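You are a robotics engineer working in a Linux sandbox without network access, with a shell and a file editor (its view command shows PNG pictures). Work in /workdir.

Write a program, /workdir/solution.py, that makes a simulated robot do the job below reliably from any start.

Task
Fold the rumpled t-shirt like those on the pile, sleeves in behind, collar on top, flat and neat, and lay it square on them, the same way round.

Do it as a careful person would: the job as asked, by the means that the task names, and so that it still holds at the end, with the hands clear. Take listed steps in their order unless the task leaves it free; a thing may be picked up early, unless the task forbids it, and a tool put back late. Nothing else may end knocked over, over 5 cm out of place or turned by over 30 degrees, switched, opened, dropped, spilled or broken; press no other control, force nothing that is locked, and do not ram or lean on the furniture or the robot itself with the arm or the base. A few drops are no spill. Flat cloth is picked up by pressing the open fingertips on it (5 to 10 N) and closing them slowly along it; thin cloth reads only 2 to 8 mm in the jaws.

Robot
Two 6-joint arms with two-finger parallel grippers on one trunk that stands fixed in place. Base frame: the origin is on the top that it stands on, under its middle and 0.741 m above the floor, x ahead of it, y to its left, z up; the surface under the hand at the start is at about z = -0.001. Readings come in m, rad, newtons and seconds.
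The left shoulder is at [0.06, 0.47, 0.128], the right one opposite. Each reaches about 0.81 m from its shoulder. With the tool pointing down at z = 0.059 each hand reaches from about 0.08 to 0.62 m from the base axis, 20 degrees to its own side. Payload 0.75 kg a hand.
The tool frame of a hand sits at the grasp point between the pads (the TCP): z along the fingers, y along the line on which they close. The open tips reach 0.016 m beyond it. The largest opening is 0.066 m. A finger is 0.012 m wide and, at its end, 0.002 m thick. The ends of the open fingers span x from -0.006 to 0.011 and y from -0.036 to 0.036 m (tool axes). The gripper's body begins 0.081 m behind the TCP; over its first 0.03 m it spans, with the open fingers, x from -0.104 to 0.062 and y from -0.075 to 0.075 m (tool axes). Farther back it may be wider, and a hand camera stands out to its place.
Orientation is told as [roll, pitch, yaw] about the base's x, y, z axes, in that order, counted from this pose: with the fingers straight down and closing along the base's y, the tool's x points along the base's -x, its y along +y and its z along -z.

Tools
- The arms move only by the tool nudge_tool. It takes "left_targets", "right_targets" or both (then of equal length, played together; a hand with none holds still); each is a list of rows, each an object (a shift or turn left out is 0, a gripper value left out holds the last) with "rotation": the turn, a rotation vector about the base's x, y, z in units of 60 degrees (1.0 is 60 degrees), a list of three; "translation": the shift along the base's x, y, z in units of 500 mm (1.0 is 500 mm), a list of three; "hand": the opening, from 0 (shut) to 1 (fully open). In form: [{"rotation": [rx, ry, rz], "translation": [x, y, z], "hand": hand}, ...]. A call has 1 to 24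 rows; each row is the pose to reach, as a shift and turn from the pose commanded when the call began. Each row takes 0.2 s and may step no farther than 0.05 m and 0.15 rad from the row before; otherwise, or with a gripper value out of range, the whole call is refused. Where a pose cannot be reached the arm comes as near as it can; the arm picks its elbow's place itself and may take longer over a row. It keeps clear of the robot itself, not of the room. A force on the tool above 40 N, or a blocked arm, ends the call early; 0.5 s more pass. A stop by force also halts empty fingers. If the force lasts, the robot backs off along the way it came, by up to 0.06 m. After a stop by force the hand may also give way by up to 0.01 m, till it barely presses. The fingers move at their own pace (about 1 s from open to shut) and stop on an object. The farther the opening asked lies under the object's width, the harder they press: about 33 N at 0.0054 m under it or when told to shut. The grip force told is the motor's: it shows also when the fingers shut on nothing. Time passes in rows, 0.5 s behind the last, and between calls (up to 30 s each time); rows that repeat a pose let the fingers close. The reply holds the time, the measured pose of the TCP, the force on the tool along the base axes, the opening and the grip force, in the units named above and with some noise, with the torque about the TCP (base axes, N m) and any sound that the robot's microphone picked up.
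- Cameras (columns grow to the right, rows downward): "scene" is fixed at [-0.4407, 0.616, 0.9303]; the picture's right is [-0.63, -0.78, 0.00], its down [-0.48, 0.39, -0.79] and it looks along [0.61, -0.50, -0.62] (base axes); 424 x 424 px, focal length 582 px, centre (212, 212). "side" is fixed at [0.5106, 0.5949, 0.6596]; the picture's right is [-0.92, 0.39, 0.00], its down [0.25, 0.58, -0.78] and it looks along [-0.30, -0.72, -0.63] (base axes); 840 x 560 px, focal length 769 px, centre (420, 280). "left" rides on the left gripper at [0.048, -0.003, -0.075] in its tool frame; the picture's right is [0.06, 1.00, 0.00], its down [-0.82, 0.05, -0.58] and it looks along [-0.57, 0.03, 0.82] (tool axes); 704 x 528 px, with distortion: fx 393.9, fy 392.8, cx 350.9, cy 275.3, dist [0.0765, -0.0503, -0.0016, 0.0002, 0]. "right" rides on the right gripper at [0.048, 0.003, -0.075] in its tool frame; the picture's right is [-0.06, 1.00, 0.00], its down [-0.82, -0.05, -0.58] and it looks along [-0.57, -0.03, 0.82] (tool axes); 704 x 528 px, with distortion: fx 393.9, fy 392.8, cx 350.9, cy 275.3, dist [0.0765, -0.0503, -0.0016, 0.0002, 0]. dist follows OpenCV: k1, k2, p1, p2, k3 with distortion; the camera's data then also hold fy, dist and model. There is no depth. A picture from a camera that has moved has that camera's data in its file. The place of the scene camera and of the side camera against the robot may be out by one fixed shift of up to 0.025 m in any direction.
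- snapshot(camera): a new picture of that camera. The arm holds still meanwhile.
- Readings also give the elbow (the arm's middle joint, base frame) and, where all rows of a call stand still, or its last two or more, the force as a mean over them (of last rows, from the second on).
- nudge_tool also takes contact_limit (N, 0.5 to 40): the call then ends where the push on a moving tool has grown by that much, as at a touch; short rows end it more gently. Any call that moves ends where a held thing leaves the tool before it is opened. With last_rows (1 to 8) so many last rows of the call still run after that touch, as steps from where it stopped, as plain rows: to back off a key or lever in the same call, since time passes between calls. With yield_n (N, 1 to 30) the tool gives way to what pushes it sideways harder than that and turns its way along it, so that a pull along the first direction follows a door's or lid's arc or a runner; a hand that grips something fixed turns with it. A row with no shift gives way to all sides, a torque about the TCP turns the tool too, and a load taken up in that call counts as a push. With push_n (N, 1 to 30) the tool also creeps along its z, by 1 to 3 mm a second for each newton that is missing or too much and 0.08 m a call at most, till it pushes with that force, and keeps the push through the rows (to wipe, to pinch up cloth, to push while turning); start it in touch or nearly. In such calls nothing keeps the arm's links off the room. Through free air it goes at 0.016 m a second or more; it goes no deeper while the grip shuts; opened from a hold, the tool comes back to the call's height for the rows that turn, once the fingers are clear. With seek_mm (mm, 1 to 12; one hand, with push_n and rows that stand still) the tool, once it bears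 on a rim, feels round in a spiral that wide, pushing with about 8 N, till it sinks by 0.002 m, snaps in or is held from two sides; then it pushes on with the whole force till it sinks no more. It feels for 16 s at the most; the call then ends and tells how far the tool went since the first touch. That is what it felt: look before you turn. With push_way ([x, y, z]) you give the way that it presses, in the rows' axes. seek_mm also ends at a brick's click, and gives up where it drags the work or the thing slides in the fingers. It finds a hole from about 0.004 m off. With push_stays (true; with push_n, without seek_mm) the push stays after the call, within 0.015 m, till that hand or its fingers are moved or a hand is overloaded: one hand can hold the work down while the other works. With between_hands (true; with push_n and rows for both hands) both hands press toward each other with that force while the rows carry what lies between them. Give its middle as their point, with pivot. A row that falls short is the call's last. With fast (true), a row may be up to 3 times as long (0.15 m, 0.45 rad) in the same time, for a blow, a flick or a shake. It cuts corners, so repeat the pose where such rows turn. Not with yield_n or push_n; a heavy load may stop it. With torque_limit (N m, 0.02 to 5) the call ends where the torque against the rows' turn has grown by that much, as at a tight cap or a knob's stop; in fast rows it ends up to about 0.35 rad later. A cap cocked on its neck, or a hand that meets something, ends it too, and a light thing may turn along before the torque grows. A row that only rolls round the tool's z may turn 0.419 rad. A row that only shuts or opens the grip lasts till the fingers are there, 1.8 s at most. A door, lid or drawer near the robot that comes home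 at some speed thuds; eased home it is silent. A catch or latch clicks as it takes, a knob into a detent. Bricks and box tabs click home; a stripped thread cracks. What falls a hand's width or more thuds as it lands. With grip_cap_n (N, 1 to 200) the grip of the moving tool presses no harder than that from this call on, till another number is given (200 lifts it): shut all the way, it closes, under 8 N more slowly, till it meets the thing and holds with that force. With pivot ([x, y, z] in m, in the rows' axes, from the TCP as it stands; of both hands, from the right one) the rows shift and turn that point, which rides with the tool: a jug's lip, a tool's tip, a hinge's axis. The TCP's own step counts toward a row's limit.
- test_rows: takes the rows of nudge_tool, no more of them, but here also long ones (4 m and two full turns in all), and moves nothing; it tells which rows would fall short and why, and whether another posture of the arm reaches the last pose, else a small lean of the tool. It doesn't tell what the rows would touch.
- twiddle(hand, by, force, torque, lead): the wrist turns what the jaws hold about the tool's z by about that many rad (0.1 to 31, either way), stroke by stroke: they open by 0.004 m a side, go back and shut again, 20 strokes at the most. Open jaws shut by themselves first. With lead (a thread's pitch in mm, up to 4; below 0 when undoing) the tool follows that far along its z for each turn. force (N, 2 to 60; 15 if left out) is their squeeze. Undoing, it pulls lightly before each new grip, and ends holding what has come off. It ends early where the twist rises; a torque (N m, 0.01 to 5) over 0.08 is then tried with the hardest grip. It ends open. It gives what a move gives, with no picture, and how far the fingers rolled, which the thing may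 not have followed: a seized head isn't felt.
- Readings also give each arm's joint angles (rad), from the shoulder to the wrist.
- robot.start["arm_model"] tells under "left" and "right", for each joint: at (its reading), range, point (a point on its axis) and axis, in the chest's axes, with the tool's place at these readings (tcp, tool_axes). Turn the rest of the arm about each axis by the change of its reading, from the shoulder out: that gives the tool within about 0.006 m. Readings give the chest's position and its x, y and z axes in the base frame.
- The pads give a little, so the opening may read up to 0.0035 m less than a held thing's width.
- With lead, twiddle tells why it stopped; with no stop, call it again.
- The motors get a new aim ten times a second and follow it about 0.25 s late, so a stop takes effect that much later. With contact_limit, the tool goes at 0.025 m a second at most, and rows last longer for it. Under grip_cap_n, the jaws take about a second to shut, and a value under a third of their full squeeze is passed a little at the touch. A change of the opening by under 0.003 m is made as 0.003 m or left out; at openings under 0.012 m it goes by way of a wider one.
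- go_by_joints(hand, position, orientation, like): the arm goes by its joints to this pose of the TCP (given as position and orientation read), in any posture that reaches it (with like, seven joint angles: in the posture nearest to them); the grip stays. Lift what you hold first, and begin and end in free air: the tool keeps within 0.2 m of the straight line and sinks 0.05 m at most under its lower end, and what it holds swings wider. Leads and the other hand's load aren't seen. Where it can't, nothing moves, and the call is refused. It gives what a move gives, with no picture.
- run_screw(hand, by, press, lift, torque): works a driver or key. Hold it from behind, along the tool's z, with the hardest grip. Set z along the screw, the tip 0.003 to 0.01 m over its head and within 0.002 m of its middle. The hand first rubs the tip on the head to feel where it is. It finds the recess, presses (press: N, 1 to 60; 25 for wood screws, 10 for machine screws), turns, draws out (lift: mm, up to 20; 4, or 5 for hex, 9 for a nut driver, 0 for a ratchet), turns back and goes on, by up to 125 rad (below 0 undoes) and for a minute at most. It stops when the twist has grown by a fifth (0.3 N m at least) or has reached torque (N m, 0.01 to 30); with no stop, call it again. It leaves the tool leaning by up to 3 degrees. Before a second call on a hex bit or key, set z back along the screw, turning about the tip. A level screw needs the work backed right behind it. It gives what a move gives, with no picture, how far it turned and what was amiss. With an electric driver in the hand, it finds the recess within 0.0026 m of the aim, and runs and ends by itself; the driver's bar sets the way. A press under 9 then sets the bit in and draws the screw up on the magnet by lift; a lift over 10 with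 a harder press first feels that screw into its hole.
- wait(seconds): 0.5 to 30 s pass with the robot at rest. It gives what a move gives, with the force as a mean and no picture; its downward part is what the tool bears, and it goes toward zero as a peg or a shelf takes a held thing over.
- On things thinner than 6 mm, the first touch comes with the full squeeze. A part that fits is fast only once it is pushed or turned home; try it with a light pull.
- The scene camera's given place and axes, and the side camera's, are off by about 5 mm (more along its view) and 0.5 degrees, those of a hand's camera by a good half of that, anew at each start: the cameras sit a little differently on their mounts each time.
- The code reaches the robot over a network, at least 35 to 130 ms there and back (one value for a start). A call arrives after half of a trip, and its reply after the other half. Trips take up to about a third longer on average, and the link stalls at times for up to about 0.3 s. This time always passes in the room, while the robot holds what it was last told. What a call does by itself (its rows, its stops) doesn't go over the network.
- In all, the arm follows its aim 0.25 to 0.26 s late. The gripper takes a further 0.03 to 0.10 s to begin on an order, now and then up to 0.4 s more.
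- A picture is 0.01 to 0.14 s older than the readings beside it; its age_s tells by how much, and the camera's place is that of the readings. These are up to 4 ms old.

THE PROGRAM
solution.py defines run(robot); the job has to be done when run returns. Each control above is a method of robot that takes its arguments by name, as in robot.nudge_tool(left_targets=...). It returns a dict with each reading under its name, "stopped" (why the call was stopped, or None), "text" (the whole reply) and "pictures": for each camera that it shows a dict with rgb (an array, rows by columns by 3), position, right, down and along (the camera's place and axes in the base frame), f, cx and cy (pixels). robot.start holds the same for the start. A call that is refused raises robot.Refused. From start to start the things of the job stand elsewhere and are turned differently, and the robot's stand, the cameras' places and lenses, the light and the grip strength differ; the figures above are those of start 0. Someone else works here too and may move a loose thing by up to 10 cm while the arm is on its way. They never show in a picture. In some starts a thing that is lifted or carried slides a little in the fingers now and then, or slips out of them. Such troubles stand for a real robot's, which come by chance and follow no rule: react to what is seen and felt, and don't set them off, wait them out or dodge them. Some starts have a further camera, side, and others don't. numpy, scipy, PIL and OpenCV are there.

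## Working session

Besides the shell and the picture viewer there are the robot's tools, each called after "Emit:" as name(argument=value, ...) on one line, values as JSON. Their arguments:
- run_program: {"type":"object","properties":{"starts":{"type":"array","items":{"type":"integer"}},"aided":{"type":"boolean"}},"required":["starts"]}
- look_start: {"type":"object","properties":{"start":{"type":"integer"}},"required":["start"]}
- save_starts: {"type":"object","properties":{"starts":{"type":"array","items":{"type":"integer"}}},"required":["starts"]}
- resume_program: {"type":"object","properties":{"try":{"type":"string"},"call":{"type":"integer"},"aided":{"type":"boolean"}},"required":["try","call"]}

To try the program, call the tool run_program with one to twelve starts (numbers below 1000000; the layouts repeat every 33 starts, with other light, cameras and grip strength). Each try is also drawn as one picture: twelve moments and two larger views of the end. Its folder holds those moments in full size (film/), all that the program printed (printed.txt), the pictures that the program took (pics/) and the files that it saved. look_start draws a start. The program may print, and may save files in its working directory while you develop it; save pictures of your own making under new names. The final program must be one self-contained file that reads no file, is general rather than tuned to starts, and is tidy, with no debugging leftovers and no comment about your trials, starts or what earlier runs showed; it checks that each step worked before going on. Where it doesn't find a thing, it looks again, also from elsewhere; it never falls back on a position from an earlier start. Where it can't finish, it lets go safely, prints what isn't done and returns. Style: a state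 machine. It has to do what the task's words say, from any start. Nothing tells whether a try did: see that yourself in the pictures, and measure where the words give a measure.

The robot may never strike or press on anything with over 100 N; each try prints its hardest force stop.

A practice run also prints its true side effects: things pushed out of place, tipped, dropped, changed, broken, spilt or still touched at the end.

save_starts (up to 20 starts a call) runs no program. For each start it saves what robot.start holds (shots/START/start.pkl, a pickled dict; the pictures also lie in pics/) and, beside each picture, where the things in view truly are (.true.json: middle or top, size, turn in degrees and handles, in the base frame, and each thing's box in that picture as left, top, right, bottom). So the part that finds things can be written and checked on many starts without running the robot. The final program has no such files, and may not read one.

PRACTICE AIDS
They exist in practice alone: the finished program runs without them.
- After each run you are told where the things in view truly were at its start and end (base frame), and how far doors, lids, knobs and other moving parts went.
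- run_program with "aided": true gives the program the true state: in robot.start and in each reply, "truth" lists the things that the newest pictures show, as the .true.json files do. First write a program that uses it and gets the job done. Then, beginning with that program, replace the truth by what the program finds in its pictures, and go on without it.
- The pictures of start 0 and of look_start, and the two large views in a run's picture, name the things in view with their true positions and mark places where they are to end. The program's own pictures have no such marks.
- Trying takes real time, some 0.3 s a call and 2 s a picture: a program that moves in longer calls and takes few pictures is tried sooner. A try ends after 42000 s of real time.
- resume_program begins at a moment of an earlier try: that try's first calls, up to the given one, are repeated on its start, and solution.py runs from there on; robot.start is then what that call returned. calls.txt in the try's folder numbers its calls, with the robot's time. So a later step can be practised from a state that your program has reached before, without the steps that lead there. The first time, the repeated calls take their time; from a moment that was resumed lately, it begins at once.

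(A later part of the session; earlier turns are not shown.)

```bash
cd /workdir; cat src/d_hands.py src/e_look.py
```

```text
# ---------------------------------------------------------------- pinching and carrying

HOVER = 0.075
NEARLY_TOUCHING = 0.008
PRESS = 5
THINNEST_GRIP = 0.0008
SAG = 0.022
# The hand may lean from the attitude asked for: a lattice of further splay and tilt.
LEANS = 0.2 * np.array([[i + j / 2, j * 0.866] for i in range(-12, 13) for j in range(-12, 13)])
LEANS = np.array(sorted(LEANS[norm(LEANS) < 1.9], key=norm))
NEXT_LEANS = norm(LEANS[:, None] - LEANS).argsort(1)[:, :7]
PINCH_LEANS = (LEANS[:, 1] == 0) & (norm(LEANS) < 0.85)


class Hold:
    """A pinch and the way that it is carried.

    `track` has rows of the fingertips' x, y and height over the table, of their turn about the vertical,
    of their tilt, which swings them towards the heading `inward`, and of their splay, which swings them to the
    right of it. Its first row is the pinch. The fingers close along `inward` turned by `twist`.
    `stiffness` tells how much splay and tilt matter on the way, `cost` how much worse this hold is than others.
    `deeper` tells how each row moves if the pinch is shifted into the cloth; by default it turns with the hand."""

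    def __init__(self, inward, track, twist=0.0, cost=0.0, opening=0.03, deeper=None, stiffness=(0.02, 0.02)):
        self.inward, self.twist, self.cost, self.opening, self.stiffness = inward, twist, cost, opening, stiffness
        self.track = np.pad(np.asarray(track, float), ((0, 0), (0, 6 - len(track[0]))))
        self.deeper = way(inward + self.track[:, 3]) if deeper is None else deeper

    def adapt(self, room, misses):
        """Take a bigger bite after misses, and shift the pinch so that the fingertips do not straddle a plate's edge."""
        self.opening += 0.008 * min(misses, 2)
        tips = self.track[0, :2] + np.outer([0.5, -0.5], self.opening * way(self.inward + self.twist))
        for depth, aside in product(0.004 * np.arange(min(misses, 3), 9), (0, 1, -1)):
            shifts = depth * (np.cos(aside) * self.deeper + np.sin(aside) * across(self.deeper))
            steps = room.off_plates(tips + shifts[0])
            if steps.min() > 0.012 or steps.max() < -0.005:
                self.track[:, :2] += shifts
                self.cost += 50 * depth
                return
        self.cost += 3


def twisted(inward, track, slack=1.0, **details):
    """The choice of holds whose fingers close up to `slack` off the heading `inward`."""
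    return [Hold(inward, track, twist, 0.5 * abs(twist), **details) for twist in slack * np.linspace(-1, 1, 5)]


def crowding(gap):
    return (np.maximum(0.025 - gap, 0) / 0.02) ** 2


def postures(arm, tips, axes, room):
    """For fingertips and tool axes: the joints, the arm's spheres, and the strain, infinite where impossible."""
    rise = 0.0085 * abs(axes[..., 2, 0]) + SAG * norm(tips[..., :2] - arm.shoulder[:2]) ** 2
    q, reached = arm.solve(tips - axes @ [0.0025, 0, TIP] + rise[..., None] * UP, axes)
    reached &= norm(tips[..., :2]) > POST_FOOT + 0.015
    spheres, strain = np.zeros(reached.shape + (len(ARM_RADII), 3), np.float32), np.full(reached.shape, np.inf)
    spheres[reached] = arm.spheres(q[reached])
    gap = room.gap_to(spheres[reached])
    stretched = (np.maximum([0.78, 0.4] - q[reached][:, [2, 4]], 0) / 0.25) ** 2
    strain[reached] = np.where(gap > 0, crowding(gap) + stretched.sum(1), np.inf)
    return q, spheres, strain


class Reach:
    """One arm's way of doing a hold, with the hand rolled by a given angle."""

    def __init__(self, arm, hold, roll, room):
        self.arm, self.hold, self.room = arm, hold, room
        track = np.vstack([hold.track[:1], hold.track])
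        track[:2, 2] += [HOVER, NEARLY_TOUCHING + hold.opening / 2 * abs(np.sin(track[0, 4]))]
        track[:, 2] += PLATE_HEIGHT * (room.off_plates(track[:, :2]) < 0.015)
        self.tips = track[:, :3] + room.table * UP
        self.angles, self.roll = track[:, 3:] + [hold.inward, 0, 0], roll
        self.leaning = np.array([(0, 0), (2, 2)] + [hold.stiffness] * (len(track) - 3) + [(0.7, 1)]) @ LEANS.T ** 2
        strain = self.lattice(slice(2), PINCH_LEANS)[2].max(0) + self.leaning[1, PINCH_LEANS]
        self.pinch_cost = hold.cost + strain.min()
        self.choices = None

    def postures(self, tips, angles, leans):
        turn, tilt, splay = np.moveaxis(angles, -1, 0)
        axes = tool_axes(turn, tilt + leans[..., 1]) @ rot_z(-self.hold.twist) @ rot_x(splay + leans[..., 0])
        return postures(self.arm, tips, axes @ rot_z(self.roll), self.room)

    def lattice(self, rows, leans):
        return self.postures(self.tips[rows, None], self.angles[rows, None], LEANS[leans])

    def route(self, other=None):
        """Choose a lean for each row, clear of the other arm's spheres if given. Returns the cost."""
        self.choices = self.choices or self.lattice(slice(None), slice(None))
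        q, spheres, strain = self.choices
        cost = 0.3 * strain + self.leaning
        if other is not None:
            rows, leans = np.nonzero(np.isfinite(cost))
            cost[rows, leans] += 0.3 * crowding(gap_between(spheres[rows, leans], other[rows]) - 0.005)
        total, steps = np.where(PINCH_LEANS, cost[0] + cost[1] + 0.7 * strain[1], np.inf), []
        for row in range(2, len(cost)):
            jump = abs(q[row, :, None] - q[row - 1, NEXT_LEANS]).max(-1)
            options = total[NEXT_LEANS] + np.where(jump < 1.0, 0.3 * jump ** 2, np.inf)
            steps.append(NEXT_LEANS[np.arange(len(LEANS)), options.argmin(1)])
            total = options.min(1) + cost[row]
        self.cost = self.hold.cost + total.min()
        picks = [total.argmin()]
        for step in steps[::-1]:
            picks.insert(0, step[picks[0]])
        rough = LEANS[picks[:1] + picks]
        for width in (2.0, 1.0, 0.1):
            leans = ndimage.gaussian_filter1d(rough, width, axis=0, mode="nearest")
            leans[:2] = rough[:2]
            self.leans = leans  #DEV
            self.joints, self.spheres, smooth = self.postures(self.tips, self.angles, leans)
            if smooth.max() < strain[np.arange(1, len(cost)), picks].max() + 0.4:
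                break
        return self.cost


def reaches(arm, holds, room):
    """An arm's ways of doing one of some holds, the best first."""
    ways = [Reach(arm, hold, roll, room) for hold in holds for roll in (np.pi / 2, -np.pi / 2)]
    return sorted((reach for reach in ways if reach.pinch_cost < np.inf), key=lambda reach: reach.pinch_cost)


def best_route(ways, other=None):
    best = None
    for reach in ways:
        if best is not None and reach.pinch_cost + 0.5 * (best.cost - best.pinch_cost) > best.cost + 0.01:
            break
        if reach.route(other) < (np.inf if best is None else best.cost):
            best = reach
    return best


class Hands(Mover):
    """Pinches cloth and carries it along planned tracks."""

    misses = 0

    def plan(self, choices):
        """Reaches for one arm or for both, given each one's choice of holds; None if there are none."""
        for hold in sum(choices.values(), []):
            hold.adapt(self.room, self.misses)
        ways = [reaches(arm, holds, self.room) for arm, holds in choices.items()]
        if not all(ways):
            return None
        if len(ways) == 1:
            reach = best_route(ways[0])
            return reach and [reach]
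        ways.sort(key=lambda found: -found[0].pinch_cost)
        last = best_route(ways[0])
        for turn in (1, 0, 1, 0):
            reach = last and best_route(ways[turn], last.spheres)
            if reach and gap_between(reach.spheres, last.spheres).min() > (0.012 if turn else 0.002):
                return [reach, last]
            last = reach
        return None

    def hover(self, plan):
        self.rest([arm for arm in self.arms if arm not in [reach.arm for reach in plan]])
        self.travel({r.arm: r.joints[0] for r in plan}, hand=plan[0].hold.opening / FULL_OPENING)

    def pinch(self, plan):
        """Press the fingertips on the cloth, more firmly after a miss, and shut them. Tells whether every hand has cloth."""
        arms = [reach.arm for reach in plan]
        self.play({r.arm: [(r.joints[0] + f * (r.joints[1] - r.joints[0]), r.arm.hand) for f in (0.45, 0.75, 0.9, 1)]
                   for r in plan})
        self.play({r.arm: [(r.joints[1], r.arm.hand)] * 7 for r in plan},
                  push_n=PRESS + 2 * min(self.misses, 2), push_way=[0, 0, -1])
        DEV.shots(self, arms)  #DEV
        self.play({arm: [(arm.joints, 0.0)] for arm in arms})
        # Jaws that meet a thick bunch squeeze only gently, till they are shut a second time from nearly closed.
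        weak = [arm for arm in arms if self.reply[arm.name + "_finger_force"] < 13 and self.opening(arm) < 0.0055]
        for hand in (0.09, 0.0) if weak else ():
            self.play({arm: [(arm.joints, hand)] for arm in weak})
        DEV.log('pinch', len(weak), [self.opening(arm) for arm in arms])  #DEV
        self.misses = 0 if self.holding(arms) else self.misses + 1
        return not self.misses

    def holding(self, arms):
        return all(self.opening(arm) > THINNEST_GRIP for arm in arms)

    def carry(self, plan):
        """Follow the tracks. Tells whether the cloth is still held at their end."""
        arrived = self.play({r.arm: [(q, 0.0) for q in r.joints[2:]] for r in plan})
        return arrived and self.holding([r.arm for r in plan])

    def let_go(self, arms, opening=0.02):
        hand = opening / FULL_OPENING
        paths = {}
        for arm in arms:
            place, axes = arm.pose
            paths[arm] = [(arm.joints, hand)]
            for back, rise in ((0.02, 0.0), (0.04, 0.005), (0.05, 0.04)):
                q = arm.inverse(place + rise * UP - back * axes[:, 2], axes)
                clear = q is not None and self.room.clearance(arm, q) > -0.005
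                paths[arm].append((q if clear else paths[arm][-1][0], hand))
        self.play(paths)

    def withdraw(self):
        """Open the hands, and take them up and away."""
        busy = [arm for arm in self.arms if arm.hand < 1]
        if busy:
            self.let_go(busy, 0.03)
        self.rest(self.arms)


def effort(plan):
    return np.inf if plan is None else sum(reach.cost for reach in plan)


def spaced(corners, step=0.04):
    """Rows along a polyline of tracks' states."""
    corners = np.asarray(corners, float)
    rows = [corners[0]]
    for a, b in zip(corners, corners[1:]):
        count = int(np.ceil(max(norm((b - a)[:3]) / step, norm((b - a)[3:]) / 0.14, 0.1)))
        rows += [a + k / count * (b - a) for k in range(1, count + 1)]
    return np.array(rows)


# ---------------------------------------------------------------- looking

# Camera place, spot faced and heading of the picture's top, for the left arm; mirrored for the right.
OVERVIEW = (((0.25, 0.25, 0.50), (0.22, 0.20), -2.1), ((0.12, 0.20, 0.48), (0.00, 0.20), -2.27),
            ((0.33, 0.17, 0.48), (0.40, 0.15), -1.57), ((0.27, 0.25, 0.47), (0.40, 0.22), -0.17))
WORK_AREA = ((-0.45, -0.7), (0.8, 0.7))
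EYE_HEIGHT = 0.44


class Eyes(Hands):
    """Takes and joins the hand cameras' pictures."""

    def overview(self):
        views = []
        for eye, spot, top in OVERVIEW:
            self.travel({arm: eye_joints(arm, np.multiply(eye, [1, arm.side, 1]), at(spot, 0) * [1, arm.side, 1],
                                         top * arm.side) for arm in self.arms})
            views += [self.snapshot(arm) for arm in self.arms]
        self.rest(self.arms)
        return views

    def views_of(self, arm, wishes):
        """Pictures for rows of (spot, camera height, turn of the picture)."""
        self.rest([self.other(arm)])
        views = []
        for xy, height, turn in wishes:
            q = self.vantage(arm, xy, height, turn * arm.side)
            if q is not None:
                self.travel({arm: q})
                views.append(self.snapshot(arm))
        return views

    def views_over(self, spots, axis, height):
        """Pictures from above some spots, each by the nearer arm, with their free middle along the heading `axis`."""
        views = []
        for arm in self.arms:
            wishes = [(xy, height, wrap(2 * (axis - arm.bearing(xy)) + arm.side) / 2 * arm.side - 0.5)
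                      for xy in spots if (xy[1] > 0) == (arm is self.left)]
            if wishes:
                views += self.views_of(arm, wishes)
        return views

    def find_shirt(self):
        """The two ends of the cloth, from pictures of the whole table."""
        self.rest(self.arms)
        return Sight(self.overview(), self.room).ends()

    def look(self, ends, height):
        """The shirt as it lies about two spots, with more pictures where a part of it is hidden."""
        axis = heading(ends[1] - ends[0])
        spots = [end + s * 0.06 * across(way(axis)) for end, order in zip(ends, (1, -1)) for s in (order, -order)]
        views = self.views_over(spots, axis, EYE_HEIGHT)
        sight = Sight(views, self.room, height)
        for turn in (1.0, -1.0, 0.5):
            if norm(sight.centre - np.mean(ends, 0)) > 0.07:
                spots = ends = sight.ends()
            elif len(sight.unseen) > 25:
                spots = [sight.unseen[norm(sight.unseen - np.median(sight.unseen, 0)).argmin()]]
            else:
                break
            views += self.views_over(spots, axis + turn, EYE_HEIGHT)
            sight = Sight(views, self.room, height)
        self.rest(self.arms)
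        return sight

    def still_lies(self, sight, reach):
        """Whether the cloth under a hovering hand lies as it was seen."""
        spot = reach.hold.track[0, :2]
        grid = Grid(spot - 0.07, spot + 0.07, 0.002)
        now = Mosaic([self.snapshot(reach.arm)], grid, self.room.table + sight.height, self.room.pile)
        before = sight.grid.sample(sight.mosaic.red.astype(np.float32), grid.points()) > 0.5
        changed = grow(now.seen & (now.red != before), -5)
        DEV.hover(now, before, changed)  #DEV
        return changed.sum() * grid.step ** 2 < 4e-4

    def look_at_pile(self):
        pile = self.room.pile
        spots = [Frame(pile.centre, pile.up)(u, v) for u, v in ((0.05, 0.07), (-0.05, 0.07), (-0.05, -0.07), (0.05, -0.07))]
        views = self.views_over(spots, heading(pile.up), 0.4)
        self.rest(self.arms)
        return views

    def measure_pile(self):
        """Find the pile again: from close by where it was, else in pictures of the whole table. Tells whether it was."""
        before, views = self.room.pile, self.look_at_pile()
        pile = find_pile(views, before.top, before)
        if pile is None or norm(pile.centre - before.centre) > 0.03:
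            pile = find_pile(views + self.overview(), before.top, before)
        self.room.pile = pile or before
        return pile is not None

    def map_room(self, views):
        mosaic = Mosaic(views, Grid(*WORK_AREA, 0.004), self.room.table)
        edges = find_edges(mosaic)
        self.room.edges = [(normal, offset) for normal, offset, _ in edges]
        self.room.walls = [(normal, offset) for normal, offset, wall in edges if wall]
        points = mosaic.grid.points()
        return points[grow(mosaic.red, -2) & (self.room.on_table(points) > 0) & (abs(points[..., 1]) < 0.55)]

    def survey(self):
        """Find the table and the pile, and calibrate the arms on what lies there."""
        self.rest(self.arms)
        views = self.overview()
        cloth = self.map_room(views)
        if len(cloth) < 500:
            raise Trouble("no shirts are to be seen")
        middles = cloth[[cloth[:, 1].argmax(), cloth[:, 1].argmin()]]
        for _ in range(10):
            nearest = norm(cloth[:, None] - middles).argmin(1)
            middles = np.array([cloth[nearest == k].mean(0) for k in (0, 1)])
        for arm, (own, far) in zip(self.arms, (middles, middles[::-1])):
            views += self.views_of(arm, [(own, 0.3, -2.0), (far, 0.4, -0.7), (far, 0.36, 1.0),
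                                         (own, 0.4, 0.6), (own, 0.3, 2.0)])
        calibrate(self.arms, views, [])
        touches = []
        for arm in self.arms[::-1]:
            self.rest([self.other(arm)])
            spots = Grid((-0.2, -0.3), (0.4, 0.3), 0.02).points().reshape(-1, 2)
            spots = spots[(abs(norm(spots - arm.shoulder[:2]) - 0.4) < 0.16) & (self.room.free(spots) > 0.04)]
            bare = np.array([norm(cloth[::5] - spot).min() for spot in spots])
            for spot in spots[np.argsort(0.1 * norm(spots - [0.27, 0]) - np.minimum(bare, 0.07))]:
                q = arm.inverse(at(spot, 0.02), tool_axes(arm.bearing(spot)))
                if q is not None and self.room.clearance(arm, q) > 0.03:
                    touches.append((arm, self.touch_table(arm, spot)))
                    break
        self.rest(self.arms)
        self.room.table = calibrate(self.arms, views, touches)[0]
        self.map_room(views)
        self.room.pile = find_pile(views, self.room.table + PILE_HEIGHT)
        return views
```

```bash
cd /workdir; cat src/b_vision.py src/dev.py; cat dev/lg.sh
```

```text
# ---------------------------------------------------------------- pictures

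# Where the open fingers show in a hand camera, as shares of the picture's width and height.
FINGER_OUTLINES = (np.array([[0, 0.40], [0.325, 0.30], [0.35, 0.44], [0.195, 1], [0, 1]]),
                   np.array([[1, 0.33], [0.675, 0.275], [0.66, 0.44], [0.805, 1], [1, 1]]))
REDNESS = 0.38


class Grid:
    """A map of the table: rows run along -x, columns along -y."""

    def __init__(self, low, high, step):
        self.high, self.step = np.asarray(high, float), step
        self.shape = tuple(np.round((self.high - low) / step).astype(int))

    def points(self):
        return self.place(np.stack(np.indices(self.shape), -1))

    def place(self, cell):
        return self.high - np.asarray(cell) * self.step

    def cell(self, place):
        return (self.high - np.asarray(place)) / self.step

    def sample(self, image, place):
        cell = np.moveaxis(self.cell(place), -1, 0)
        return ndimage.map_coordinates(image, cell, order=1, mode="nearest")

    def polygon(self, corners):
        image = np.zeros(self.shape, np.uint8)
        cv2.fillPoly(image, [np.round(self.cell(corners)[:, ::-1] * 16).astype(np.int32)], 1, shift=4)
        return image > 0


def disc(radius):
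    size = 2 * int(round(radius)) + 1
    return cv2.getStructuringElement(cv2.MORPH_ELLIPSE, (size, size))


def grow(mask, radius):
    change = cv2.dilate if radius > 0 else cv2.erode
    return change(mask.astype(np.uint8), disc(abs(radius))) > 0


class View:
    """A picture of a hand camera, placed by the arm's calibration."""

    def __init__(self, picture, arm, joints):
        self.picture, self.arm, self.joints = picture, arm, joints
        self.rgb = np.ascontiguousarray(picture["rgb"], np.uint8)
        place, axes = arm.forward(joints)
        self.local_place = axes.T @ (np.asarray(picture["position"]) - place)
        self.local_axes = axes.T @ np.stack([picture[k] for k in ("right", "down", "along")], 1)
        self.free = np.full(self.rgb.shape[:2], 255, np.uint8)
        size = self.rgb.shape[1::-1]
        cv2.fillPoly(self.free, [(outline * size).astype(np.int32) for outline in FINGER_OUTLINES], 0)

    def pose(self, errors=None):
        errors = np.r_[self.arm.offsets, self.arm.mount] if errors is None else errors
        place, axes = self.arm.forward(self.joints + errors[:6])
        return place + axes @ (self.local_place + errors[9:]), axes @ rot(errors[6:9]) @ self.local_axes

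    def project(self, points):
        place, axes = self.pose()
        local = ((points - place) @ axes).astype(np.float32)
        depth = np.maximum(local[..., 2], 1e-3)
        x, y = local[..., 0] / depth, local[..., 1] / depth
        c = self.picture
        k1, k2, p1, p2, k3 = (float(k) for k in c.get("dist", np.zeros(5)))
        r = np.minimum(x * x + y * y, 1.6)
        bend = 1 + r * (k1 + r * (k2 + r * k3))
        u = c["cx"] + c["f"] * (x * bend + 2 * p1 * x * y + p2 * (r + 2 * x * x))
        v = c["cy"] + c.get("fy", c["f"]) * (y * bend + p1 * (r + 2 * y * y) + 2 * p2 * x * y)
        return np.where(r < 1.6, u, -9).astype(np.float32), v.astype(np.float32)

    def from_above(self, grid, height):
        """The picture cast on a level plane, and where it is free of the fingers."""
        u, v = self.project(np.dstack([grid.points(), np.full(grid.shape, height)]))
        return cv2.remap(self.rgb, u, v, cv2.INTER_LINEAR), cv2.remap(self.free, u, v, cv2.INTER_LINEAR) == 255

    def table_colour(self):
        rgb, free = self.from_above(Grid((-0.1, -0.6), (0.5, 0.6), 0.008), 0.0)
        pixels = rgb[free & (redness(rgb) < REDNESS)].astype(np.float32)
        if len(pixels) < 20:
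            return np.full(3, 160, np.float32)
        return np.median(pixels[pixels[:, 1] >= np.percentile(pixels[:, 1], 60)], 0)


def redness(rgb):
    rgb = cv2.GaussianBlur(rgb.astype(np.float32), (0, 0), 0.8)
    r, g, b = np.moveaxis(np.log(rgb + 3), -1, 0)
    return r - g - 0.5 * np.maximum(g - b, 0)


def find_features(view):
    grid, height = Grid((-0.12, -0.45), (0.5, 0.45), 0.001), 0.03
    rgb, free = view.from_above(grid, height)
    mask = grow(free, -7) & grow(redness(rgb) > REDNESS, 12)
    green = np.log(cv2.GaussianBlur(rgb[..., 1].astype(np.float32), (0, 0), 1.0) + 10)
    grey = np.clip((green - 2.5) * 80, 0, 255).astype(np.uint8)
    keys, codes = cv2.SIFT_create(400, contrastThreshold=0.015).detectAndCompute(grey, mask.astype(np.uint8))
    if len(keys) < 8:
        return None
    places = grid.place([k.pt[::-1] for k in keys])
    eye, axes = view.pose()
    rays = (np.c_[places, np.full(len(keys), height)] - eye) @ axes
    return places, rays, codes, np.radians([k.angle for k in keys]), np.array([k.size for k in keys])


def match_views(views):
    """Rows of: two views' numbers, and the rays under which they see one spot of cloth."""
    features, found = [find_features(view) for view in views], []
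    for i, a in enumerate(features):
        for j, b in enumerate(features[:i]):
            if a is None or b is None:
                continue
            pairs = [(m.distance, m.queryIdx, m.trainIdx) for m, rival in cv2.BFMatcher().knnMatch(a[2], b[2], k=2)
                     if m.distance < 0.75 * rival.distance]
            rows = [(i, j, *a[1][u], *b[1][v]) for _, u, v in sorted(pairs)
                    if norm(a[0][u] - b[0][v]) < 0.1 and abs(wrap(a[3][u] - b[3][v])) < 0.44
                    and 0.75 < a[4][u] / b[4][v] < 1.33 and a[4][u] < 16]
            if len(rows) >= 5:
                found += rows[:25]
    return np.array(found).reshape(-1, 8)


def calibrate(arms, views, touches):
    """Fit joint offsets and camera mounts so that the views agree and all touches are level.

    Returns the table's height and the spots that were triangulated."""
    matches = match_views(views)
    first, second = matches[:, :2].astype(int).T
    spread = np.r_[np.tile(np.r_[np.radians([0.6, 0.5, 0.5, 1.6, 1.2, 2.8, 0.25, 0.25, 0.25]), [0.002] * 3], 2), 0.006]
    usual_table = -0.005

    def errors(x, arm):
        return x[:24].reshape(2, 12)[arms.index(arm)]

    def meet(x):
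        eyes, axes = map(np.array, zip(*(view.pose(errors(x, view.arm)) for view in views)))
        a = np.einsum("nij,nj->ni", axes[first], matches[:, 2:5])
        b = np.einsum("nij,nj->ni", axes[second], matches[:, 5:8])
        a, b = a / a[:, 2:], b / b[:, 2:]
        foot = eyes[first] - a * eyes[first, 2:]
        gap, slant = foot - eyes[second] + b * eyes[second, 2:], a - b
        z = np.clip(-(gap * slant).sum(1) / ((slant ** 2).sum(1) + 1e-9), -0.02, 0.075)[:, None]
        return (gap + slant * z)[:, :2], foot + a * z

    def misfit(x, scale):
        miss = meet(x)[0]
        miss = unit(miss) * np.sqrt(np.log1p((norm(miss) / scale) ** 2))[:, None]
        level = [(tip_height(*arm.forward(q + errors(x, arm)[:6])) - usual_table - x[24]) / 0.001 for arm, q in touches]
        return np.r_[0.7 * miss.ravel(), level, x / spread]

    x = np.zeros(25)
    for scale in (0.02, 0.004, 0.0015):
        x = least_squares(misfit, x, x_scale=spread, max_nfev=12, args=(scale,)).x
    for arm in arms:
        arm.joints = arm.joints - arm.offsets + errors(x, arm)[:6]
        arm.offsets, arm.mount = errors(x, arm)[:6], errors(x, arm)[6:]
    miss, spots = meet(x)
    DEV.log('cal', len(miss), np.percentile(norm(miss), [50, 80]) * 1e3, [np.degrees(a.offsets) for a in arms], usual_table + x[24])  #DEV
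    return usual_table + x[24], spots[norm(miss) < 0.002]


def tip_height(place, axes):
    """Height of the lowest corner of the shut fingertips."""
    return min((place + axes @ [x, 0, TIP])[2] for x in (-0.006, 0.011))


class Mosaic:
    """Several views joined into one map, in colours relative to the table's; a `pile` is left out."""

    def __init__(self, views, grid, height, pile=None):
        self.grid = grid
        points = grid.points()
        colour = np.zeros(grid.shape + (3,), np.float32)
        weight = np.zeros(grid.shape, np.float32)
        red_votes, bare_votes = np.zeros(grid.shape, int), np.zeros(grid.shape, int)
        for view in views:
            rgb, free = view.from_above(grid, height)
            relative = rgb.astype(np.float32) / view.table_colour()
            red = redness(relative * 160) > REDNESS
            dark = ~red & (relative.max(2) < 0.42)
            free &= ~grow(grow(dark, -0.008 / grid.step), 0.014 / grid.step)
            eye = view.pose()[0]
            if pile is not None:
                raised = points + (eye[:2] - points) * (pile.top - height) / (eye[2] - height)
                free &= np.minimum(pile.outside(points), pile.outside(raised)) > 0.016
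            red_votes += free & red
            bare_votes += free & ~grow(grow(red, 0.008 / grid.step), -0.008 / grid.step) & ~dark
            distance = np.hypot(2.0 * norm(points - eye[:2]), eye[2])
            border = cv2.distanceTransform(free.astype(np.uint8), cv2.DIST_L2, 3) * grid.step
            share = (np.minimum(border / 0.04, 1) ** 2 * (0.4 / distance) ** 8).astype(np.float32)
            colour += relative * share[..., None]
            weight += share
        self.seen = weight > 0
        self.colour = colour / np.maximum(weight, 1e-30)[..., None]
        self.red = self.seen & (redness(self.colour * 160) > REDNESS)
        self.red_in_all = (red_votes > 0) & (bare_votes * 6 < red_votes)


def find_edges(mosaic):
    """The table's long edges as (normal, offset, whether a wall rises there)."""
    grid = mosaic.grid
    shade = np.log(cv2.GaussianBlur(mosaic.colour, (0, 0), 1.0) + 0.02)
    points = grid.points()
    plates = (points[..., 0] < PLATE_FRONT + 0.02) & (abs(points[..., 1]) > PLATE_INNER - 0.02)
    usable = grow(mosaic.seen & ~grow(mosaic.red, 0.02 / grid.step) & ~plates, -4)
    layers = (shade[..., 1], 3 * (shade[..., 0] - shade[..., 1]), 2 * (shade[..., 1] - shade[..., 2]))
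    offsets, run = np.arange(0.02, 0.76, 0.003), np.arange(-0.55, 0.55, 0.01)

    def contrast(normal):
        spots = offsets[:, None, None] * normal + run[:, None] * across(normal)
        valid = grid.sample(usable.astype(np.float32), spots) > 0.99
        steps = np.array([grid.sample(layer, spots + 0.006 * normal) - grid.sample(layer, spots - 0.006 * normal)
                          for layer in layers])
        return abs((np.clip(steps, -0.15, 0.15) * valid).sum(2)).sum(0) / (valid.sum(1) + 15)

    angles = np.radians(np.arange(-32, 32, 0.7))
    ahead = np.array([contrast(way(a)) * (offsets > 0.2) for a in angles])
    behind = np.array([contrast(-way(a)) * (offsets < 0.45) for a in angles])
    best = np.argmax(ahead.max(1) + behind.max(1))
    edges = []
    for normal, scores in ((way(angles[best]), ahead[best]), (-way(angles[best]), behind[best])):
        strong = np.flatnonzero((scores >= ndimage.maximum_filter1d(scores, 7)) & (scores > 0.7 * scores.max()))
        offset = offsets[strong[0]] if scores.max() > 0.06 else 0.25
        beyond = usable & (points @ normal > offset + 0.03) & (abs(points[..., 1]) < 0.5)
        floor = beyond.sum() > 200 and np.median(layers[1][beyond]) > 0.15
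        edges.append((normal, offset, not floor))
    return edges


def blobs(mask):
    labels, count = ndimage.label(mask)
    sizes = np.bincount(labels.ravel(), minlength=count + 1)[1:]
    return [labels == k + 1 for k in np.argsort(-sizes)[:4]]


def outline_of(mask, grid):
    """The outer border of a mask, counter-clockwise."""
    contours, _ = cv2.findContours(mask.astype(np.uint8), cv2.RETR_EXTERNAL, cv2.CHAIN_APPROX_NONE)
    line = grid.place(max(contours, key=cv2.contourArea)[:, 0, ::-1])
    return line if cv2.contourArea(line.astype(np.float32), True) > 0 else line[::-1]


class Packet:
    """A folded shirt seen from above: a rectangle whose `up` points to the collar."""

    def __init__(self, mask, printed, grid, top, roughly_up=None):
        self.top = top
        line = outline_of(mask, grid)
        _, sides, angle = cv2.minAreaRect(line.astype(np.float32))
        up = way(np.radians(angle + 90 * (sides[1] > sides[0])))
        if roughly_up is not None:
            up = max((up, -up, across(up), -across(up)), key=lambda axis: axis @ roughly_up)
        for _ in range(2):
            u, v = line @ across(up), line @ up
            middle = abs(v - (v.max() + v.min()) / 2) < 0.36 * np.ptp(v)
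            flanks = [middle & (s * (u - u.mean()) > 0) for s in (-1, 1)]
            up = unit(up + np.mean([np.polyfit(v[k], u[k], 1)[0] for k in flanks]) * across(up))
        self.print_area = printed.sum() * grid.step ** 2
        if roughly_up is None and printed.any() and (grid.points()[printed].mean(0) - grid.points()[mask].mean(0)) @ up > 0:
            up = -up
        u, v = line @ across(up), line @ up
        low, high = np.percentile(np.c_[u, v], [2, 98], axis=0)
        self.up, self.size = up, high - low + grid.step
        self.centre = (low + high) / 2 @ np.array([across(up), up])
        self.fill = mask.sum() * grid.step ** 2 / self.size.prod()

    def local(self, xy):
        return (xy - self.centre) @ np.array([across(self.up), self.up]).T

    def outside(self, xy):
        """Distance from the rectangle, below zero within it."""
        excess = abs(self.local(xy)) - self.size / 2
        return norm(np.maximum(excess, 0)) + np.minimum(excess.max(-1), 0)


def find_pile(views, top, before=None):
    """The most rectangular patch of cloth at this height, near the pile as seen `before`; or None."""
    grid = Grid((-0.25, -0.56), (0.64, 0.56), 0.002)
    red = Mosaic(views, grid, top - 0.008).red
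    solid = np.any([ndimage.binary_fill_holes(grow(grow(blob, 10), -10)) for blob in blobs(red)] + [red], 0)
    found = []
    for core in blobs(grow(solid, -0.045 / grid.step)):
        mask = blobs(grow(grow(solid & grow(core, 0.066 / grid.step), -3), 3))[0]
        found.append(Packet(mask, grow(mask, -4) & ~red, grid, top))
    DEV.log('pile', [(p.centre, p.size, round(p.fill, 2), round(p.print_area * 1e4)) for p in found])  #DEV
    found = [packet for packet in found if packet.fill > 0.8 and packet.size.min() > 0.12
             and (before is None or norm(packet.centre - before.centre) < 0.13 and norm(packet.size - before.size) < 0.03)]
    return max(found, key=lambda packet: packet.fill, default=None)


def pile_is_gone(views, pile):
    """Whether the views show bare table where a good part of the pile was."""
    grid = Grid(pile.centre - 0.16, pile.centre + 0.16, 0.004)
    mosaic, points = Mosaic(views, grid, pile.top - 0.008), grid.points()
    below_shoulders = (pile.outside(points) < -0.008) & (pile.local(points)[..., 1] < 0.06)
    bare = grow(mosaic.seen & ~grow(grow(mosaic.red, 5), -5), -1) & below_shoulders
    return bare.sum() * grid.step ** 2 > 0.0025


import os
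os.environ['OPENBLAS_NUM_THREADS'] = '1'
import pickle, time, numpy as np
np.set_printoptions(precision=3, suppress=True, linewidth=200)
class DEV:
    t0 = time.time(); n = 0; truth = None; k = 0; quiet = False
    @staticmethod
    def log(*a):
        if DEV.quiet: return
        if os.environ.get('OFFLINE'): return print(*a)
        with open('log.txt', 'a') as f: print(f'[{time.time()-DEV.t0:.0f} c{DEV.n}]', *a, file=f)
    @staticmethod
    def call(rig, batch, options):
        r = rig.reply
        extra = [l for l in r['text'].split('\n') if not l.startswith(('left', 'right', 'chest', 'time_s'))]
        with open('moves.txt', 'a') as f:
            print(f'[{time.time()-DEV.t0:.0f} c{DEV.n}] t', r['time_s'], len(next(iter(batch.values()))), options, *[f"| {a.name[0]} {a.commanded[0]} err {np.round(1e3*(np.array(r[a.name+'_position'])-a.commanded[0]))} F {r[a.name+'_wrist_force']} op {a.hand:.2f} {r[a.name+'_opening']} {r[a.name+'_finger_force']}" for a in batch], *extra, file=f)
    @staticmethod
    def save(name, obj):
        if os.environ.get('OFFLINE'): return
        with open(name + '.pkl', 'wb') as f: pickle.dump(obj, f)
    @staticmethod
    def views(views):
        import cv2
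        return [({k: (cv2.imencode('.png', v)[1] if k == 'rgb' else v) for k, v in w.picture.items()}, w.arm.name, w.joints, w.arm.offsets, w.arm.mount) for w in views]
    @staticmethod
    def shots(rig, arms):
        for a in arms: rig.robot.snapshot(camera=a if isinstance(a, str) else a.name)
    @staticmethod
    def hover(now, before, changed):
        import cv2
        t = (now.seen * (2.0 * now.red - 1))[10:-10, 10:-10].astype('f4'); s = cv2.matchTemplate((2.0 * before - 1).astype('f4'), t, cv2.TM_CCORR)
        s -= 6 * np.hypot(*(np.indices(s.shape) - 10)); DEV.log('hover shift mm', 2 * (np.array(np.unravel_index(s.argmax(), s.shape)) - 10), 'changed cm2', changed.sum() * 0.04)
    @staticmethod
    def mark(rig, tag, views=None, **more):
        DEV.k += 1
        st = dict(n=DEV.n, tag=tag, room=rig.room.__dict__ | {'pile': rig.room.pile and rig.room.pile.__dict__}, arms=[a.__dict__ for a in rig.arms], reply={k: v for k, v in rig.reply.items() if k != 'pictures'}, truth=DEV.truth, views=views and DEV.views(views), **more)
        DEV.save(f'st{DEV.k:02d}', st); DEV.log('MARK', DEV.k, tag, 't', rig.reply['time_s'])
    @staticmethod
    def restore(rig, st):
        rig.room.__dict__.update(st['room']); p = Packet.__new__(Packet); p.__dict__.update(st['room']['pile']); rig.room.pile = p
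        for a, d in zip(rig.arms, st['arms']): a.__dict__.update(d)
        rig.reply = st['reply']; DEV.truth = st['truth']; DEV.n = st['n']
        import cv2
        return [View(dict(p, rgb=cv2.imdecode(p['rgb'], 1)), rig.arms[n == 'right'], q) for p, n, q, _, _ in st['views'] or []]
    @staticmethod
    def resume(rig):
        import glob
        if not rig.robot.start['time_s']: return None, None
        for f in sorted(glob.glob('/workdir/runs/*_start' + os.getcwd().split('_start')[-1].split('_')[0] + '/st*.pkl'))[::-1]:
            st = pickle.load(open(f, 'rb'))
            if abs(st['reply']['time_s'] - rig.robot.start['time_s']) < 0.15:
                DEV.k = int(f[-6:-4]); V = DEV.restore(rig, st); DEV.log('resumed', f); return V, st
        raise RuntimeError('no state at %s' % rig.robot.start['time_s'])
    stop_at = None; max_moves = 13
    @staticmethod
    def job(j): return dict(memory=dict(j.memory.__dict__, site=j.memory.site and j.memory.site.__dict__), height=j.sight.height, **{k: getattr(j, k) for k in ('moves', 'hangs')})
    @staticmethod
    def adopt(j, V, st):
        d = dict(st['job']); j.memory.__dict__.update(d.pop('memory')); h = d.pop('height'); j.__dict__.update(d); j.rate_sites()
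        if st['tag'] == 'end': return j.check_pile
        j.sight = Sight(V, j.room, h); m = j.memory
        if m.collar_way is not None: m.site = Frame(**m.site) if m.site else Folded(j.sight, m.collar_way).frame
        return j.judge
    @staticmethod
    def first_state(j):
        V, st = DEV.resume(j)
        return st and DEV.adopt(j, V, st)
    @staticmethod
    def enough(j): return j.moves > DEV.max_moves
    @staticmethod
    def plan(plan, cost):
        DEV.log('plan', round(cost, 2), plan and [(r.arm.name, round(float(r.cost), 2), r.hold.track[0, :2], r.hold.track[-1, :2], len(r.joints)) for r in plan])
        if os.environ.get('OFFLINE') and plan: DEV.last = plan; raise StopAsyncIteration
        if plan: DEV.save(f'plan{DEV.k:02d}', [(r.arm.name, r.hold.inward, r.hold.track, r.joints) for r in plan])
    class Spy:
        def __init__(s, robot):
            s._r = robot; s.start = robot.start; s.Refused = robot.Refused; s._see(robot.start)
        def _see(s, r):
            for t in r.get('truth') or []:
                if t['name'] == 'red t-shirt': DEV.truth = t
        def __getattr__(s, k):
            def f(**kw):
                r = getattr(s._r, k)(**kw); DEV.n += 1; s._see(r); return r
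            return f
    @staticmethod
    def guard(f):
        def g(robot):
            try: f(DEV.Spy(robot))
            except Exception:
                import traceback; DEV.log('CRASH', traceback.format_exc()); print('CRASH')
        return g
#!/bin/bash
# lg.sh run starts...
r=$1; shift
for s in "$@"; do echo "=== $s"; grep -v "STATE judge\|STATE inspect\|hover\|pinch \[\|STATE recover\|STATE find_things" /workdir/runs/${r}_start$s/log.txt | cut -c1-190 | sed 's/array//g; s/np.float64//g; s/True/T/g; s/False/F/g; s/, //g; s/STATE //' | grep -v "^\[.*\] \(cal\|pile\) " | awk '/ plan /{print $1,$2,$4; next} /MARK/{print "MARK"$4, $2; next} {print}' | tr '\n' ' ' | sed 's/\[[0-9]* c[0-9]*\] //g; s/MARK/\nM/g; s/ 0\./ ./g; s/\[0\./[./g'; echo; done
```

```bash
cd /workdir/dev; ./lg.sh 071 26 5 0 1 3 4 13 20
```

```text
=== 26

M1 c64] match 57 3 .21 .004 F [FFFF] hang .85 pinch 0 [.0022] 
M2 c85] match 102 14 .43 .0 F [TFFF] spread .46 pinch 1 [.00290.0025] 
M3 c111] match 167 58 .59 .006 F [TTTF] spread .34 pinch 0 [.00250.0029] 
M4 c135] match 226 96 .74 .002 F [TTTT] halve 2.53 pinch 2 [.00320.0032] 
M5 c161] half [.326 .226 .205] [.247 .1  ] [-0.194  .126] relay 2.54 pinch 0 [.00360.004] 
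M6 c185] half [.326 .23  .232] [.187 .116] [-0.228  .123] tug .02 pinch 0 [.0043] 
M7 c205] half [.327 .228 .235] [.195 .119] [-0.241  .128] tug .02 pinch 0 [.0025] 
M8 c225] half [.326 .227 .229] [.248 .102] [-0.245  .133] fold_side .04 pinch 1 [.0025] 
M9 c247] sides [.245 .227] [.166 .191 .212 .167 .129] [.124 .122 .119 .114 .109] fold_side .19 pinch 1 [.0029] 
M10 c268] sides [.172 .226] [.088 .09  .09  .089 .089] [.087 .085 .081 .074 .069] stack 8.68 pinch 0 [.00680.0061] check_pile 
M11 c303] 
=== 5

M1 c63] match 62 10 .2 .006 F [FFFF] hang .91 pinch 0 [.0024] 
M2 c84] match 146 26 .48 .0 T [TFFF] spread .61 pinch 0 [.00270.0024] 
M3 c108] match 162 56 .58 .007 F [TTTF] spread .49 pinch 0 [.00240.0027] 
M4 c132] match 213 81 .72 .001 F [TTTT] halve .96 pinch 1 [.00310.0058] 
M5 c157] half [.324 .227 .231] [.208 .106] [-0.187  .13 ] tug .06 pinch 0 [.0027] 
M6 c176] half [.327 .223 .228] [.221 .106] [-0.224  .136] tug .04 pinch 0 [.0024] 
M7 c195] half [.326 .225 .227] [.242 .104] [-0.242  .131] fold_side .05 pinch 0 [.0034] 
M8 c214] sides [.243 .225] [.123 .126 .127 .123 .118] [.123 .142 .184 .178 .128] fold_side .04 pinch 0 [.0031] 
M9 c233] sides [.169 .226] [.087 .092 .094 .091 .087] [.085 .081 .077 .072 .068] stack 1.31 pinch 0 [.00650.0048] check_pile 
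M10 c267] 
=== 0

M1 c61] match 59 9 .2 .006 F [FFFF] hang .98 pinch 0 [.0022] 
M2 c82] match 121 40 .43 .0 T [TFTF] spread .33 pinch 0 [.00220.0026] 
M3 c106] match 159 47 .58 .006 F [TTTF] spread .39 pinch 0 [.00260.0033] 
M4 c131] match 194 77 .7 .009 F [TTTT] halve 1.1 pinch 0 [.00590.003] 
M5 c154] half [.325 .233 .234] [.241 .115] [-0.184  .135] tug .07 pinch 0 [.003] 
M6 c173] half [.327 .228 .23 ] [.242 .117] [-0.205  .146] tug .04 pinch 0 [.003] 
M7 c192] half [.327 .23  .229] [.241 .117] [-0.21   .135] tug .06 pinch 0 [.0026] 
M8 c211] half [.328 .229 .229] [.241 .116] [-0.21   .135] tug .01 pinch 0 [.003] 
M9 c230] half [.328 .23  .229] [.241 .118] [-0.211  .137] fold_side .06 pinch 1 [.003] 
M10 c251] sides [.237 .229] [.121 .122 .121 .118 .115] [.119 .129 .158 .167 .126] fold_side .04 pinch 0 [.0033] 
M11 c270] sides [.171 .229] [.088 .091 .092 .088 .085] [.086 .084 .08  .076 .07 ] stack 1.76 pinch 0 [.00520.0052] check_pile 
M12 c303] 
=== 1

M1 c63] match 62 9 .21 .006 F [FFFF] hang .86 pinch 0 [.0022] 
M2 c84] match 152 10 .48 .011 T [TTFT] spread .53 pinch 0 [.00220.0029] 
M3 c113] match 271 239 .75 .008 T [TTTT] halve 1.82 pinch 2 [.00320.0032] 
M4 c138] half [.323 .227 .216] [.203 .142] [-0.177  .121] tug .14 pinch 0 [.0032] 
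M5 c160] half [.321 .221 .213] [.206 .135] [-0.197  .137] tug .05 pinch 0 [.0032] 
M6 c179] half [.324 .223 .213] [.207 .132] [-0.203  .136] tug .18 pinch 0 [.004] 
M7 c198] half [.323 .222 .214] [.209 .135] [-0.206  .136] tug .04 pinch 0 [.0029] 
M8 c217] half [.324 .222 .213] [.211 .141] [-0.207  .136] fold_side .08 pinch 0 [.0032] 
M9 c236] sides [.256 .221] [.129 .124 .119 .113 .107] [.129 .153 .172 .17  .126] fold_side .04 pinch 1 [.0029] 
M10 c257] sides [.181 .22 ] [.091 .087 .083 .077 .072] [.091 .09  .085 .081 .079] stack 4.67 pinch 0 [.00470.0065] check_pile 
M11 c292] 
=== 3

M1 c64] match 57 7 .2 .008 F [FFFF] hang .86 pinch 0 [.0022] 
M2 c85] match 151 37 .46 .028 T [TTFF] spread .81 pinch 0 [.00240.0026] 
M3 c111] match 321 357 .87 .004 T [TTTT] halve 1.17 pinch 1 [.00330.0033] 
M4 c137] half [.322 .23  .225] [.222 .102] [-0.201  .136] tug .04 pinch 1 [.0029] 
M5 c159] half [.325 .229 .224] [.236 .109] [-0.205  .14 ] tug .07 pinch 1 [.0031] 
M6 c181] half [.325 .229 .222] [.238 .112] [-0.206  .134] tug .02 pinch 1 [.0033] 
M7 c203] half [.323 .229 .222] [.236 .108] [-0.205  .134] tug .09 pinch 0 [.0035] 
M8 c222] half [.325 .229 .223] [.238 .114] [-0.203  .135] fold_side .13 pinch 0 [.0035] 
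M9 c241] sides [.253 .226] [.128 .184 .205 .173 .136] [.128 .124 .12  .116 .111] fold_side .32 pinch 1 [.0024] 
M10 c262] sides [.164 .225] [.083 .083 .081 .077 .075] [.083 .083 .082 .078 .075] stack 1.83 pinch 0 [.00480.0044] check_pile 
M11 c295] 
=== 4

M1 c61] match 60 9 .21 .003 F [FFFF] hang .95 pinch 0 [.0022] 
M2 c82] match 146 31 .43 .021 T [TTFF] spread 1.21 pinch 0 [.00240.0022] 
M3 c106] match 237 143 .78 .003 T [TTTT] halve 5.83 pinch 0 [.00320.0038] 
M4 c132] half [.323 .225 .219] [.192 .095] [-0.201  .108] tug .01 pinch 0 [.0028] 
M5 c154] half [.324 .221 .219] [.21 .1 ] [-0.23   .111] tug .69 pinch 0 [.0038] 
M6 c176] half [.325 .222 .216] [.233 .1  ] [-0.244  .088] fold_side .65 pinch 0 [.003] 
M7 c195] sides [.242 .218] [.122 .121 .118 .114 .112] [.122 .19  .195 .147 .119] fold_side 1.42 pinch 0 [.0035] 
M8 c214] sides [.152 .215] [.077 .076 .072 .067 .062] [.079 .082 .084 .087 .087] stack 4.4 pinch 0 [.0080.0059] check_pile 
M9 c246] 
=== 13

M1 c61] match 58 8 .21 .004 F [FFFF] hang .99 pinch 0 [.0021] 
M2 c82] match 164 43 .44 .016 T [TTFF] spread 1.83 pinch 0 [.00230.0025] 
M3 c108] match 248 162 .78 .003 T [TTTT] halve 5.84 pinch 2 [.0030.0033] 
M4 c134] half [.323 .222 .211] [.202 .107] [-0.218  .087] tug .01 pinch 0 [.0036] 
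M5 c153] half [.325 .22  .214] [.203 .108] [-0.249  .106] tug .59 pinch 0 [.003] 
M6 c172] half [.325 .22  .214] [.222 .088] [-0.251  .104] tug fold_side .66 pinch 1 [.0027] 
M7 c193] sides [.231 .218] [.117 .12  .119 .117 .115] [.158 .19  .205 .157 .117] fold_side 1.35 pinch 0 [.0016] 
M8 c212] sides [.165 .215] [.085 .087 .087 .084 .082] [.085 .088 .094 .091 .084] stack 2.52 pinch 0 [.00470.005] check_pile 
M9 c244] 
=== 20

M1 c64] match 54 3 .2 .002 F [FFFF] hang .94 pinch 0 [.0023] 
M2 c85] match 148 31 .44 .023 T [TTFF] spread 1.81 pinch 0 [.00250.0023] 
M3 c117] match 314 326 .84 .001 T [TTTT] halve 1.41 pinch 0 [.00350.003] 
M4 c140] half [.322 .229 .221] [.242 .124] [-0.185  .089] tug relay 1.53 pinch 0 [.00370.0035] 
M5 c163] half [.325 .234 .231] [.206 .112] [-0.199  .097] tug .01 pinch 0 [.0028] 
M6 c182] half [.323 .23  .231] [.213 .105] [-0.207  .099] tug fold_side .12 pinch 0 [.0041] 
M7 c201] sides [.245 .23 ] [.124 .117 .112 .107 .102] [.124 .171 .167 .127 .122] fold_side .53 pinch 0 [.003] 
M8 c222] sides [.184 .228] [.094 .089 .085 .081 .078] [.093 .089 .084 .079 .074] stack 1.52 pinch 0 [.00440.0053] check_pile 
M9 c257] 
```

```bash
cd /workdir/dev; ./lg.sh 071 29 7 2 10 | cut -c1-200; cat t21.py
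```

```text
=== 29

M1 c61] match 60 8 .2 .005 F [FFFF] hang 1.03 pinch 0 [.0022] 
M2 c82] match 151 26 .4 .006 T [TTFF] spread 1.98 pinch 0 [.00250.0025] 
M3 c105] match 225 76 .71 .003 T [TTTT] halve 1.38 pinch 0 [.00550.0032] 
M4 c128] half [.323 .221 .222] [.208 .1  ] [-0.175  .104] tug .14 pinch 1 [.0035] 
M5 c149] half [.324 .219 .222] [.21 .1 ] [-0.197  .106] tug relay 1.5 pinch 0 [.00340.0031] 
M6 c172] half [.323 .224 .23 ] [.2   .119] [-0.205  .124] tug fold_side .11 pinch 0 [.0038] 
M7 c191] sides [.244 .227] [.124 .12  .114 .109 .105] [.123 .158 .174 .13  .131] fold_side .13 pinch 0 [.003] 
M8 c212] sides [.192 .224] [.097 .093 .088 .083 .078] [.098 .096 .094 .092 .089] start_over hang 1.09 pinch 0 [.0] TROUBLE a pinch caught no cloth 
M9 c246] match 93 2 .28 .0 F [FTFT] hang 1.29 pinch 0 [.0] TROUBLE a pinch caught no cloth 
M10 c264] match 92 2 .28 .0 F [FTFF] hang 1.47 pinch 0 [.005] 
M11 c291] match 79 2 .27 .0 F [FTFF] hang_by_lowest 1.13 pinch 0 [.0025] 
M12 c312] match 120 27 .37 .007 F [TTFF] spread 1.98 pinch 0 [.00230.0025] 
M13 c335] match 190 75 .65 .007 F [TTTF] spread 2.25 pinch 0 [.00230.0022] 
M14 c359] match 143 39 .62 .003 T [TTTT] spread 2.08 pinch 1 [.00240.0025] 
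=== 7

M1 c61] match 62 10 .2 .003 F [FFFF] hang .98 pinch 0 [.0022] 
M2 c82] match 142 36 .41 .024 T [TTFF] spread 2.17 pinch 1 [.00270.0024] 
M3 c107] match 236 97 .73 .002 T [TTTT] halve 1.63 pinch 2 [.00350.0035] 
M4 c132] half [.32  .22  .219] [.243 .12 ] [-0.192  .075] tug relay 1.66 pinch 0 [.00380.0035] 
M5 c155] half [.318 .229 .231] [.2   .105] [-0.207  .093] tug fold_side .11 pinch 0 [.0035] 
M6 c174] sides [.236 .227] [.119 .116 .112 .107 .104] [.12  .173 .167 .132 .123] fold_side .93 pinch 0 [.0] TROUBLE a pinch caught no cloth 
M7 c192] sides [.237 .228] [.12  .117 .113 .107 .104] [.12  .172 .167 .133 .124] fold_side 1.33 pinch 0 [.0014] 
M8 c213] sides [.215 .226] [.109 .105 .1   .094 .091] [.111 .102 .094 .084 .073] start_over hang 1.05 pinch 0 [.0043] 
M9 c239] match 95 6 .27 .009 F [TFFF] hang_by_lowest 1.08 pinch 0 [.003] 
M10 c260] match 116 21 .35 .002 F [FFTF] spread 1.93 pinch 0 [.00240.003] 
M11 c288] match 132 32 .45 .007 F [TFTF] spread 1.89 pinch 1 [.00270.0027] 
M12 c313] match 186 82 .57 .002 F [TTTF] spread 1.91 pinch 0 [.0030.0038] 
M13 c336] match 116 24 .63 .039 F [TFTF] hang 1.55 pinch 1 [.0024] 
M14 c359] match 86 14 .32 .0 F [FFFF] hang_by_lowest 1.07 pinch 0 [.0022] 
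=== 2

M1 c63] match 61 7 .2 .006 F [FFFF] hang 1.09 pinch 0 [.0018] 
M2 c84] match 126 19 .5 .001 T [TFTF] spread 7.57 pinch 1 [.00290.0022] 
M3 c112] match 249 186 .75 .006 T [TTTT] halve 5.04 pinch 2 [.00310.0026] 
M4 c139] half [.324 .216 .223] [.21 .1 ] [-0.193  .121] tug relay 5.13 pinch 0 [.00.0] TROUBLE a pinch caught no cloth 
M5 c162] half [.323 .216 .223] [.208 .104] [-0.194  .121] tug relay 5.56 pinch 0 [.00.0] TROUBLE a pinch caught no cloth 
M6 c185] half [.323 .216 .223] [.21  .098] [-0.194  .121] tug relay start_over hang 1.47 pinch 0 [.0036] 
M7 c211] match 72 2 .2 .0 F [TFFF] hang_by_lowest 1.31 pinch 0 [.0035] 
M8 c239] match 66 2 .18 .0 F [TFFF] spread hang 1.67 pinch 0 [.0029] 
M9 c261] match 85 0 .34 .01 F [TTFF] hang_by_lowest 1.28 pinch 0 [.003] 
M10 c285] match 111 20 .38 .002 T [FTFF] spread 7.17 pinch 0 [.00230.002] 
M11 c311] match 225 94 .59 .009 T [TTTF] spread inf 10.18 pinch 0 [.00.0] TROUBLE a pinch caught no cloth 
M12 c334] match 225 91 .59 .008 T [TTTF] spread inf 11.18 pinch 2 [.00.0] TROUBLE a pinch caught no cloth 
M13 c358] match 226 91 .59 .008 T [TTTF] spread inf inf hang 1.66 pinch 0 [.003] 
M14 c379] match -231 25 .42 .215 T [TFFF] hang_by_lowest 1.17 pinch 0 [.0029] 
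=== 10

M1 c63] match 60 7 .21 .004 F [FFFF] hang 1.76 pinch 1 [.0] TROUBLE a pinch caught no cloth 
M2 c83] match 57 3 .21 .007 F [FFFF] hang 2.04 pinch 0 [.003] 
M3 c108] match 94 4 .25 .0 F [TFFF] spread hang 1.01 pinch 0 [.003] 
M4 c129] match 101 14 .32 .001 F [FFTF] hang_by_lowest 1.32 pinch 0 [.0023] 
M5 c150] match 136 31 .42 .003 F [TTFF] spread 1.18 pinch 0 [.00230.0018] 
M6 c173] match 143 41 .68 .036 F [TTTF] spread 1.27 pinch 0 [.00230.0016] 
M7 c196] match 97 9 .46 .006 F [TTFT] spread 1.19 pinch 0 [.00230.0016] 
M8 c219] match 215 119 .68 .001 F [TTTT] turn_over 2.13 pinch 0 [.0021] 
M9 c240] match 126 31 .38 .001 F [TTFF] spread 1.55 pinch 1 [.00350.0016] 
M10 c265] match 143 20 .62 .0 F [TTTF] spread .89 pinch 0 [.00230.0032] 
M11 c288] match 148 18 .65 .02 F [TTFT] spread .81 pinch 0 [.00230.003] 
M12 c311] match 148 40 .56 .0 F [TTTF] hang 1.05 pinch 0 [.0025] 
M13 c333] match 89 16 .4 .019 F [FFTF] hang_by_lowest 1.03 pinch 1 [.003] 
M14 c356] match 101 2 .4 .002 F [TFTF] spread 1.02 pinch 0 [.00230.0025] 
from off import *
ims=[]
for f in sys.argv[2:]:
    E,V,st=loadst(f); g=Grid((-0.35,-0.72),(0.72,0.72),0.0024); im=draw_room(E.room,g)
    m=Mosaic(V,g,E.room.table+0.005); c=np.clip(m.colour*220,0,255).astype('u1'); im[m.seen]=(0.35*im+0.65*c)[m.seen].astype('u1')
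    site=st['job']['memory']['site']
    if site: F=Frame(**site); cv2.polylines(im,[np.array([px(g,F(u,v)) for u,v in ((.16,0),(.247,.12),(0,.225),(-.247,.12),(-.16,0))])],True,(0,150,0))
    draw_truth(im,g,st['truth']); ims.append(label(im,f[8:]))
tile(ims,int(sys.argv[1]))
```

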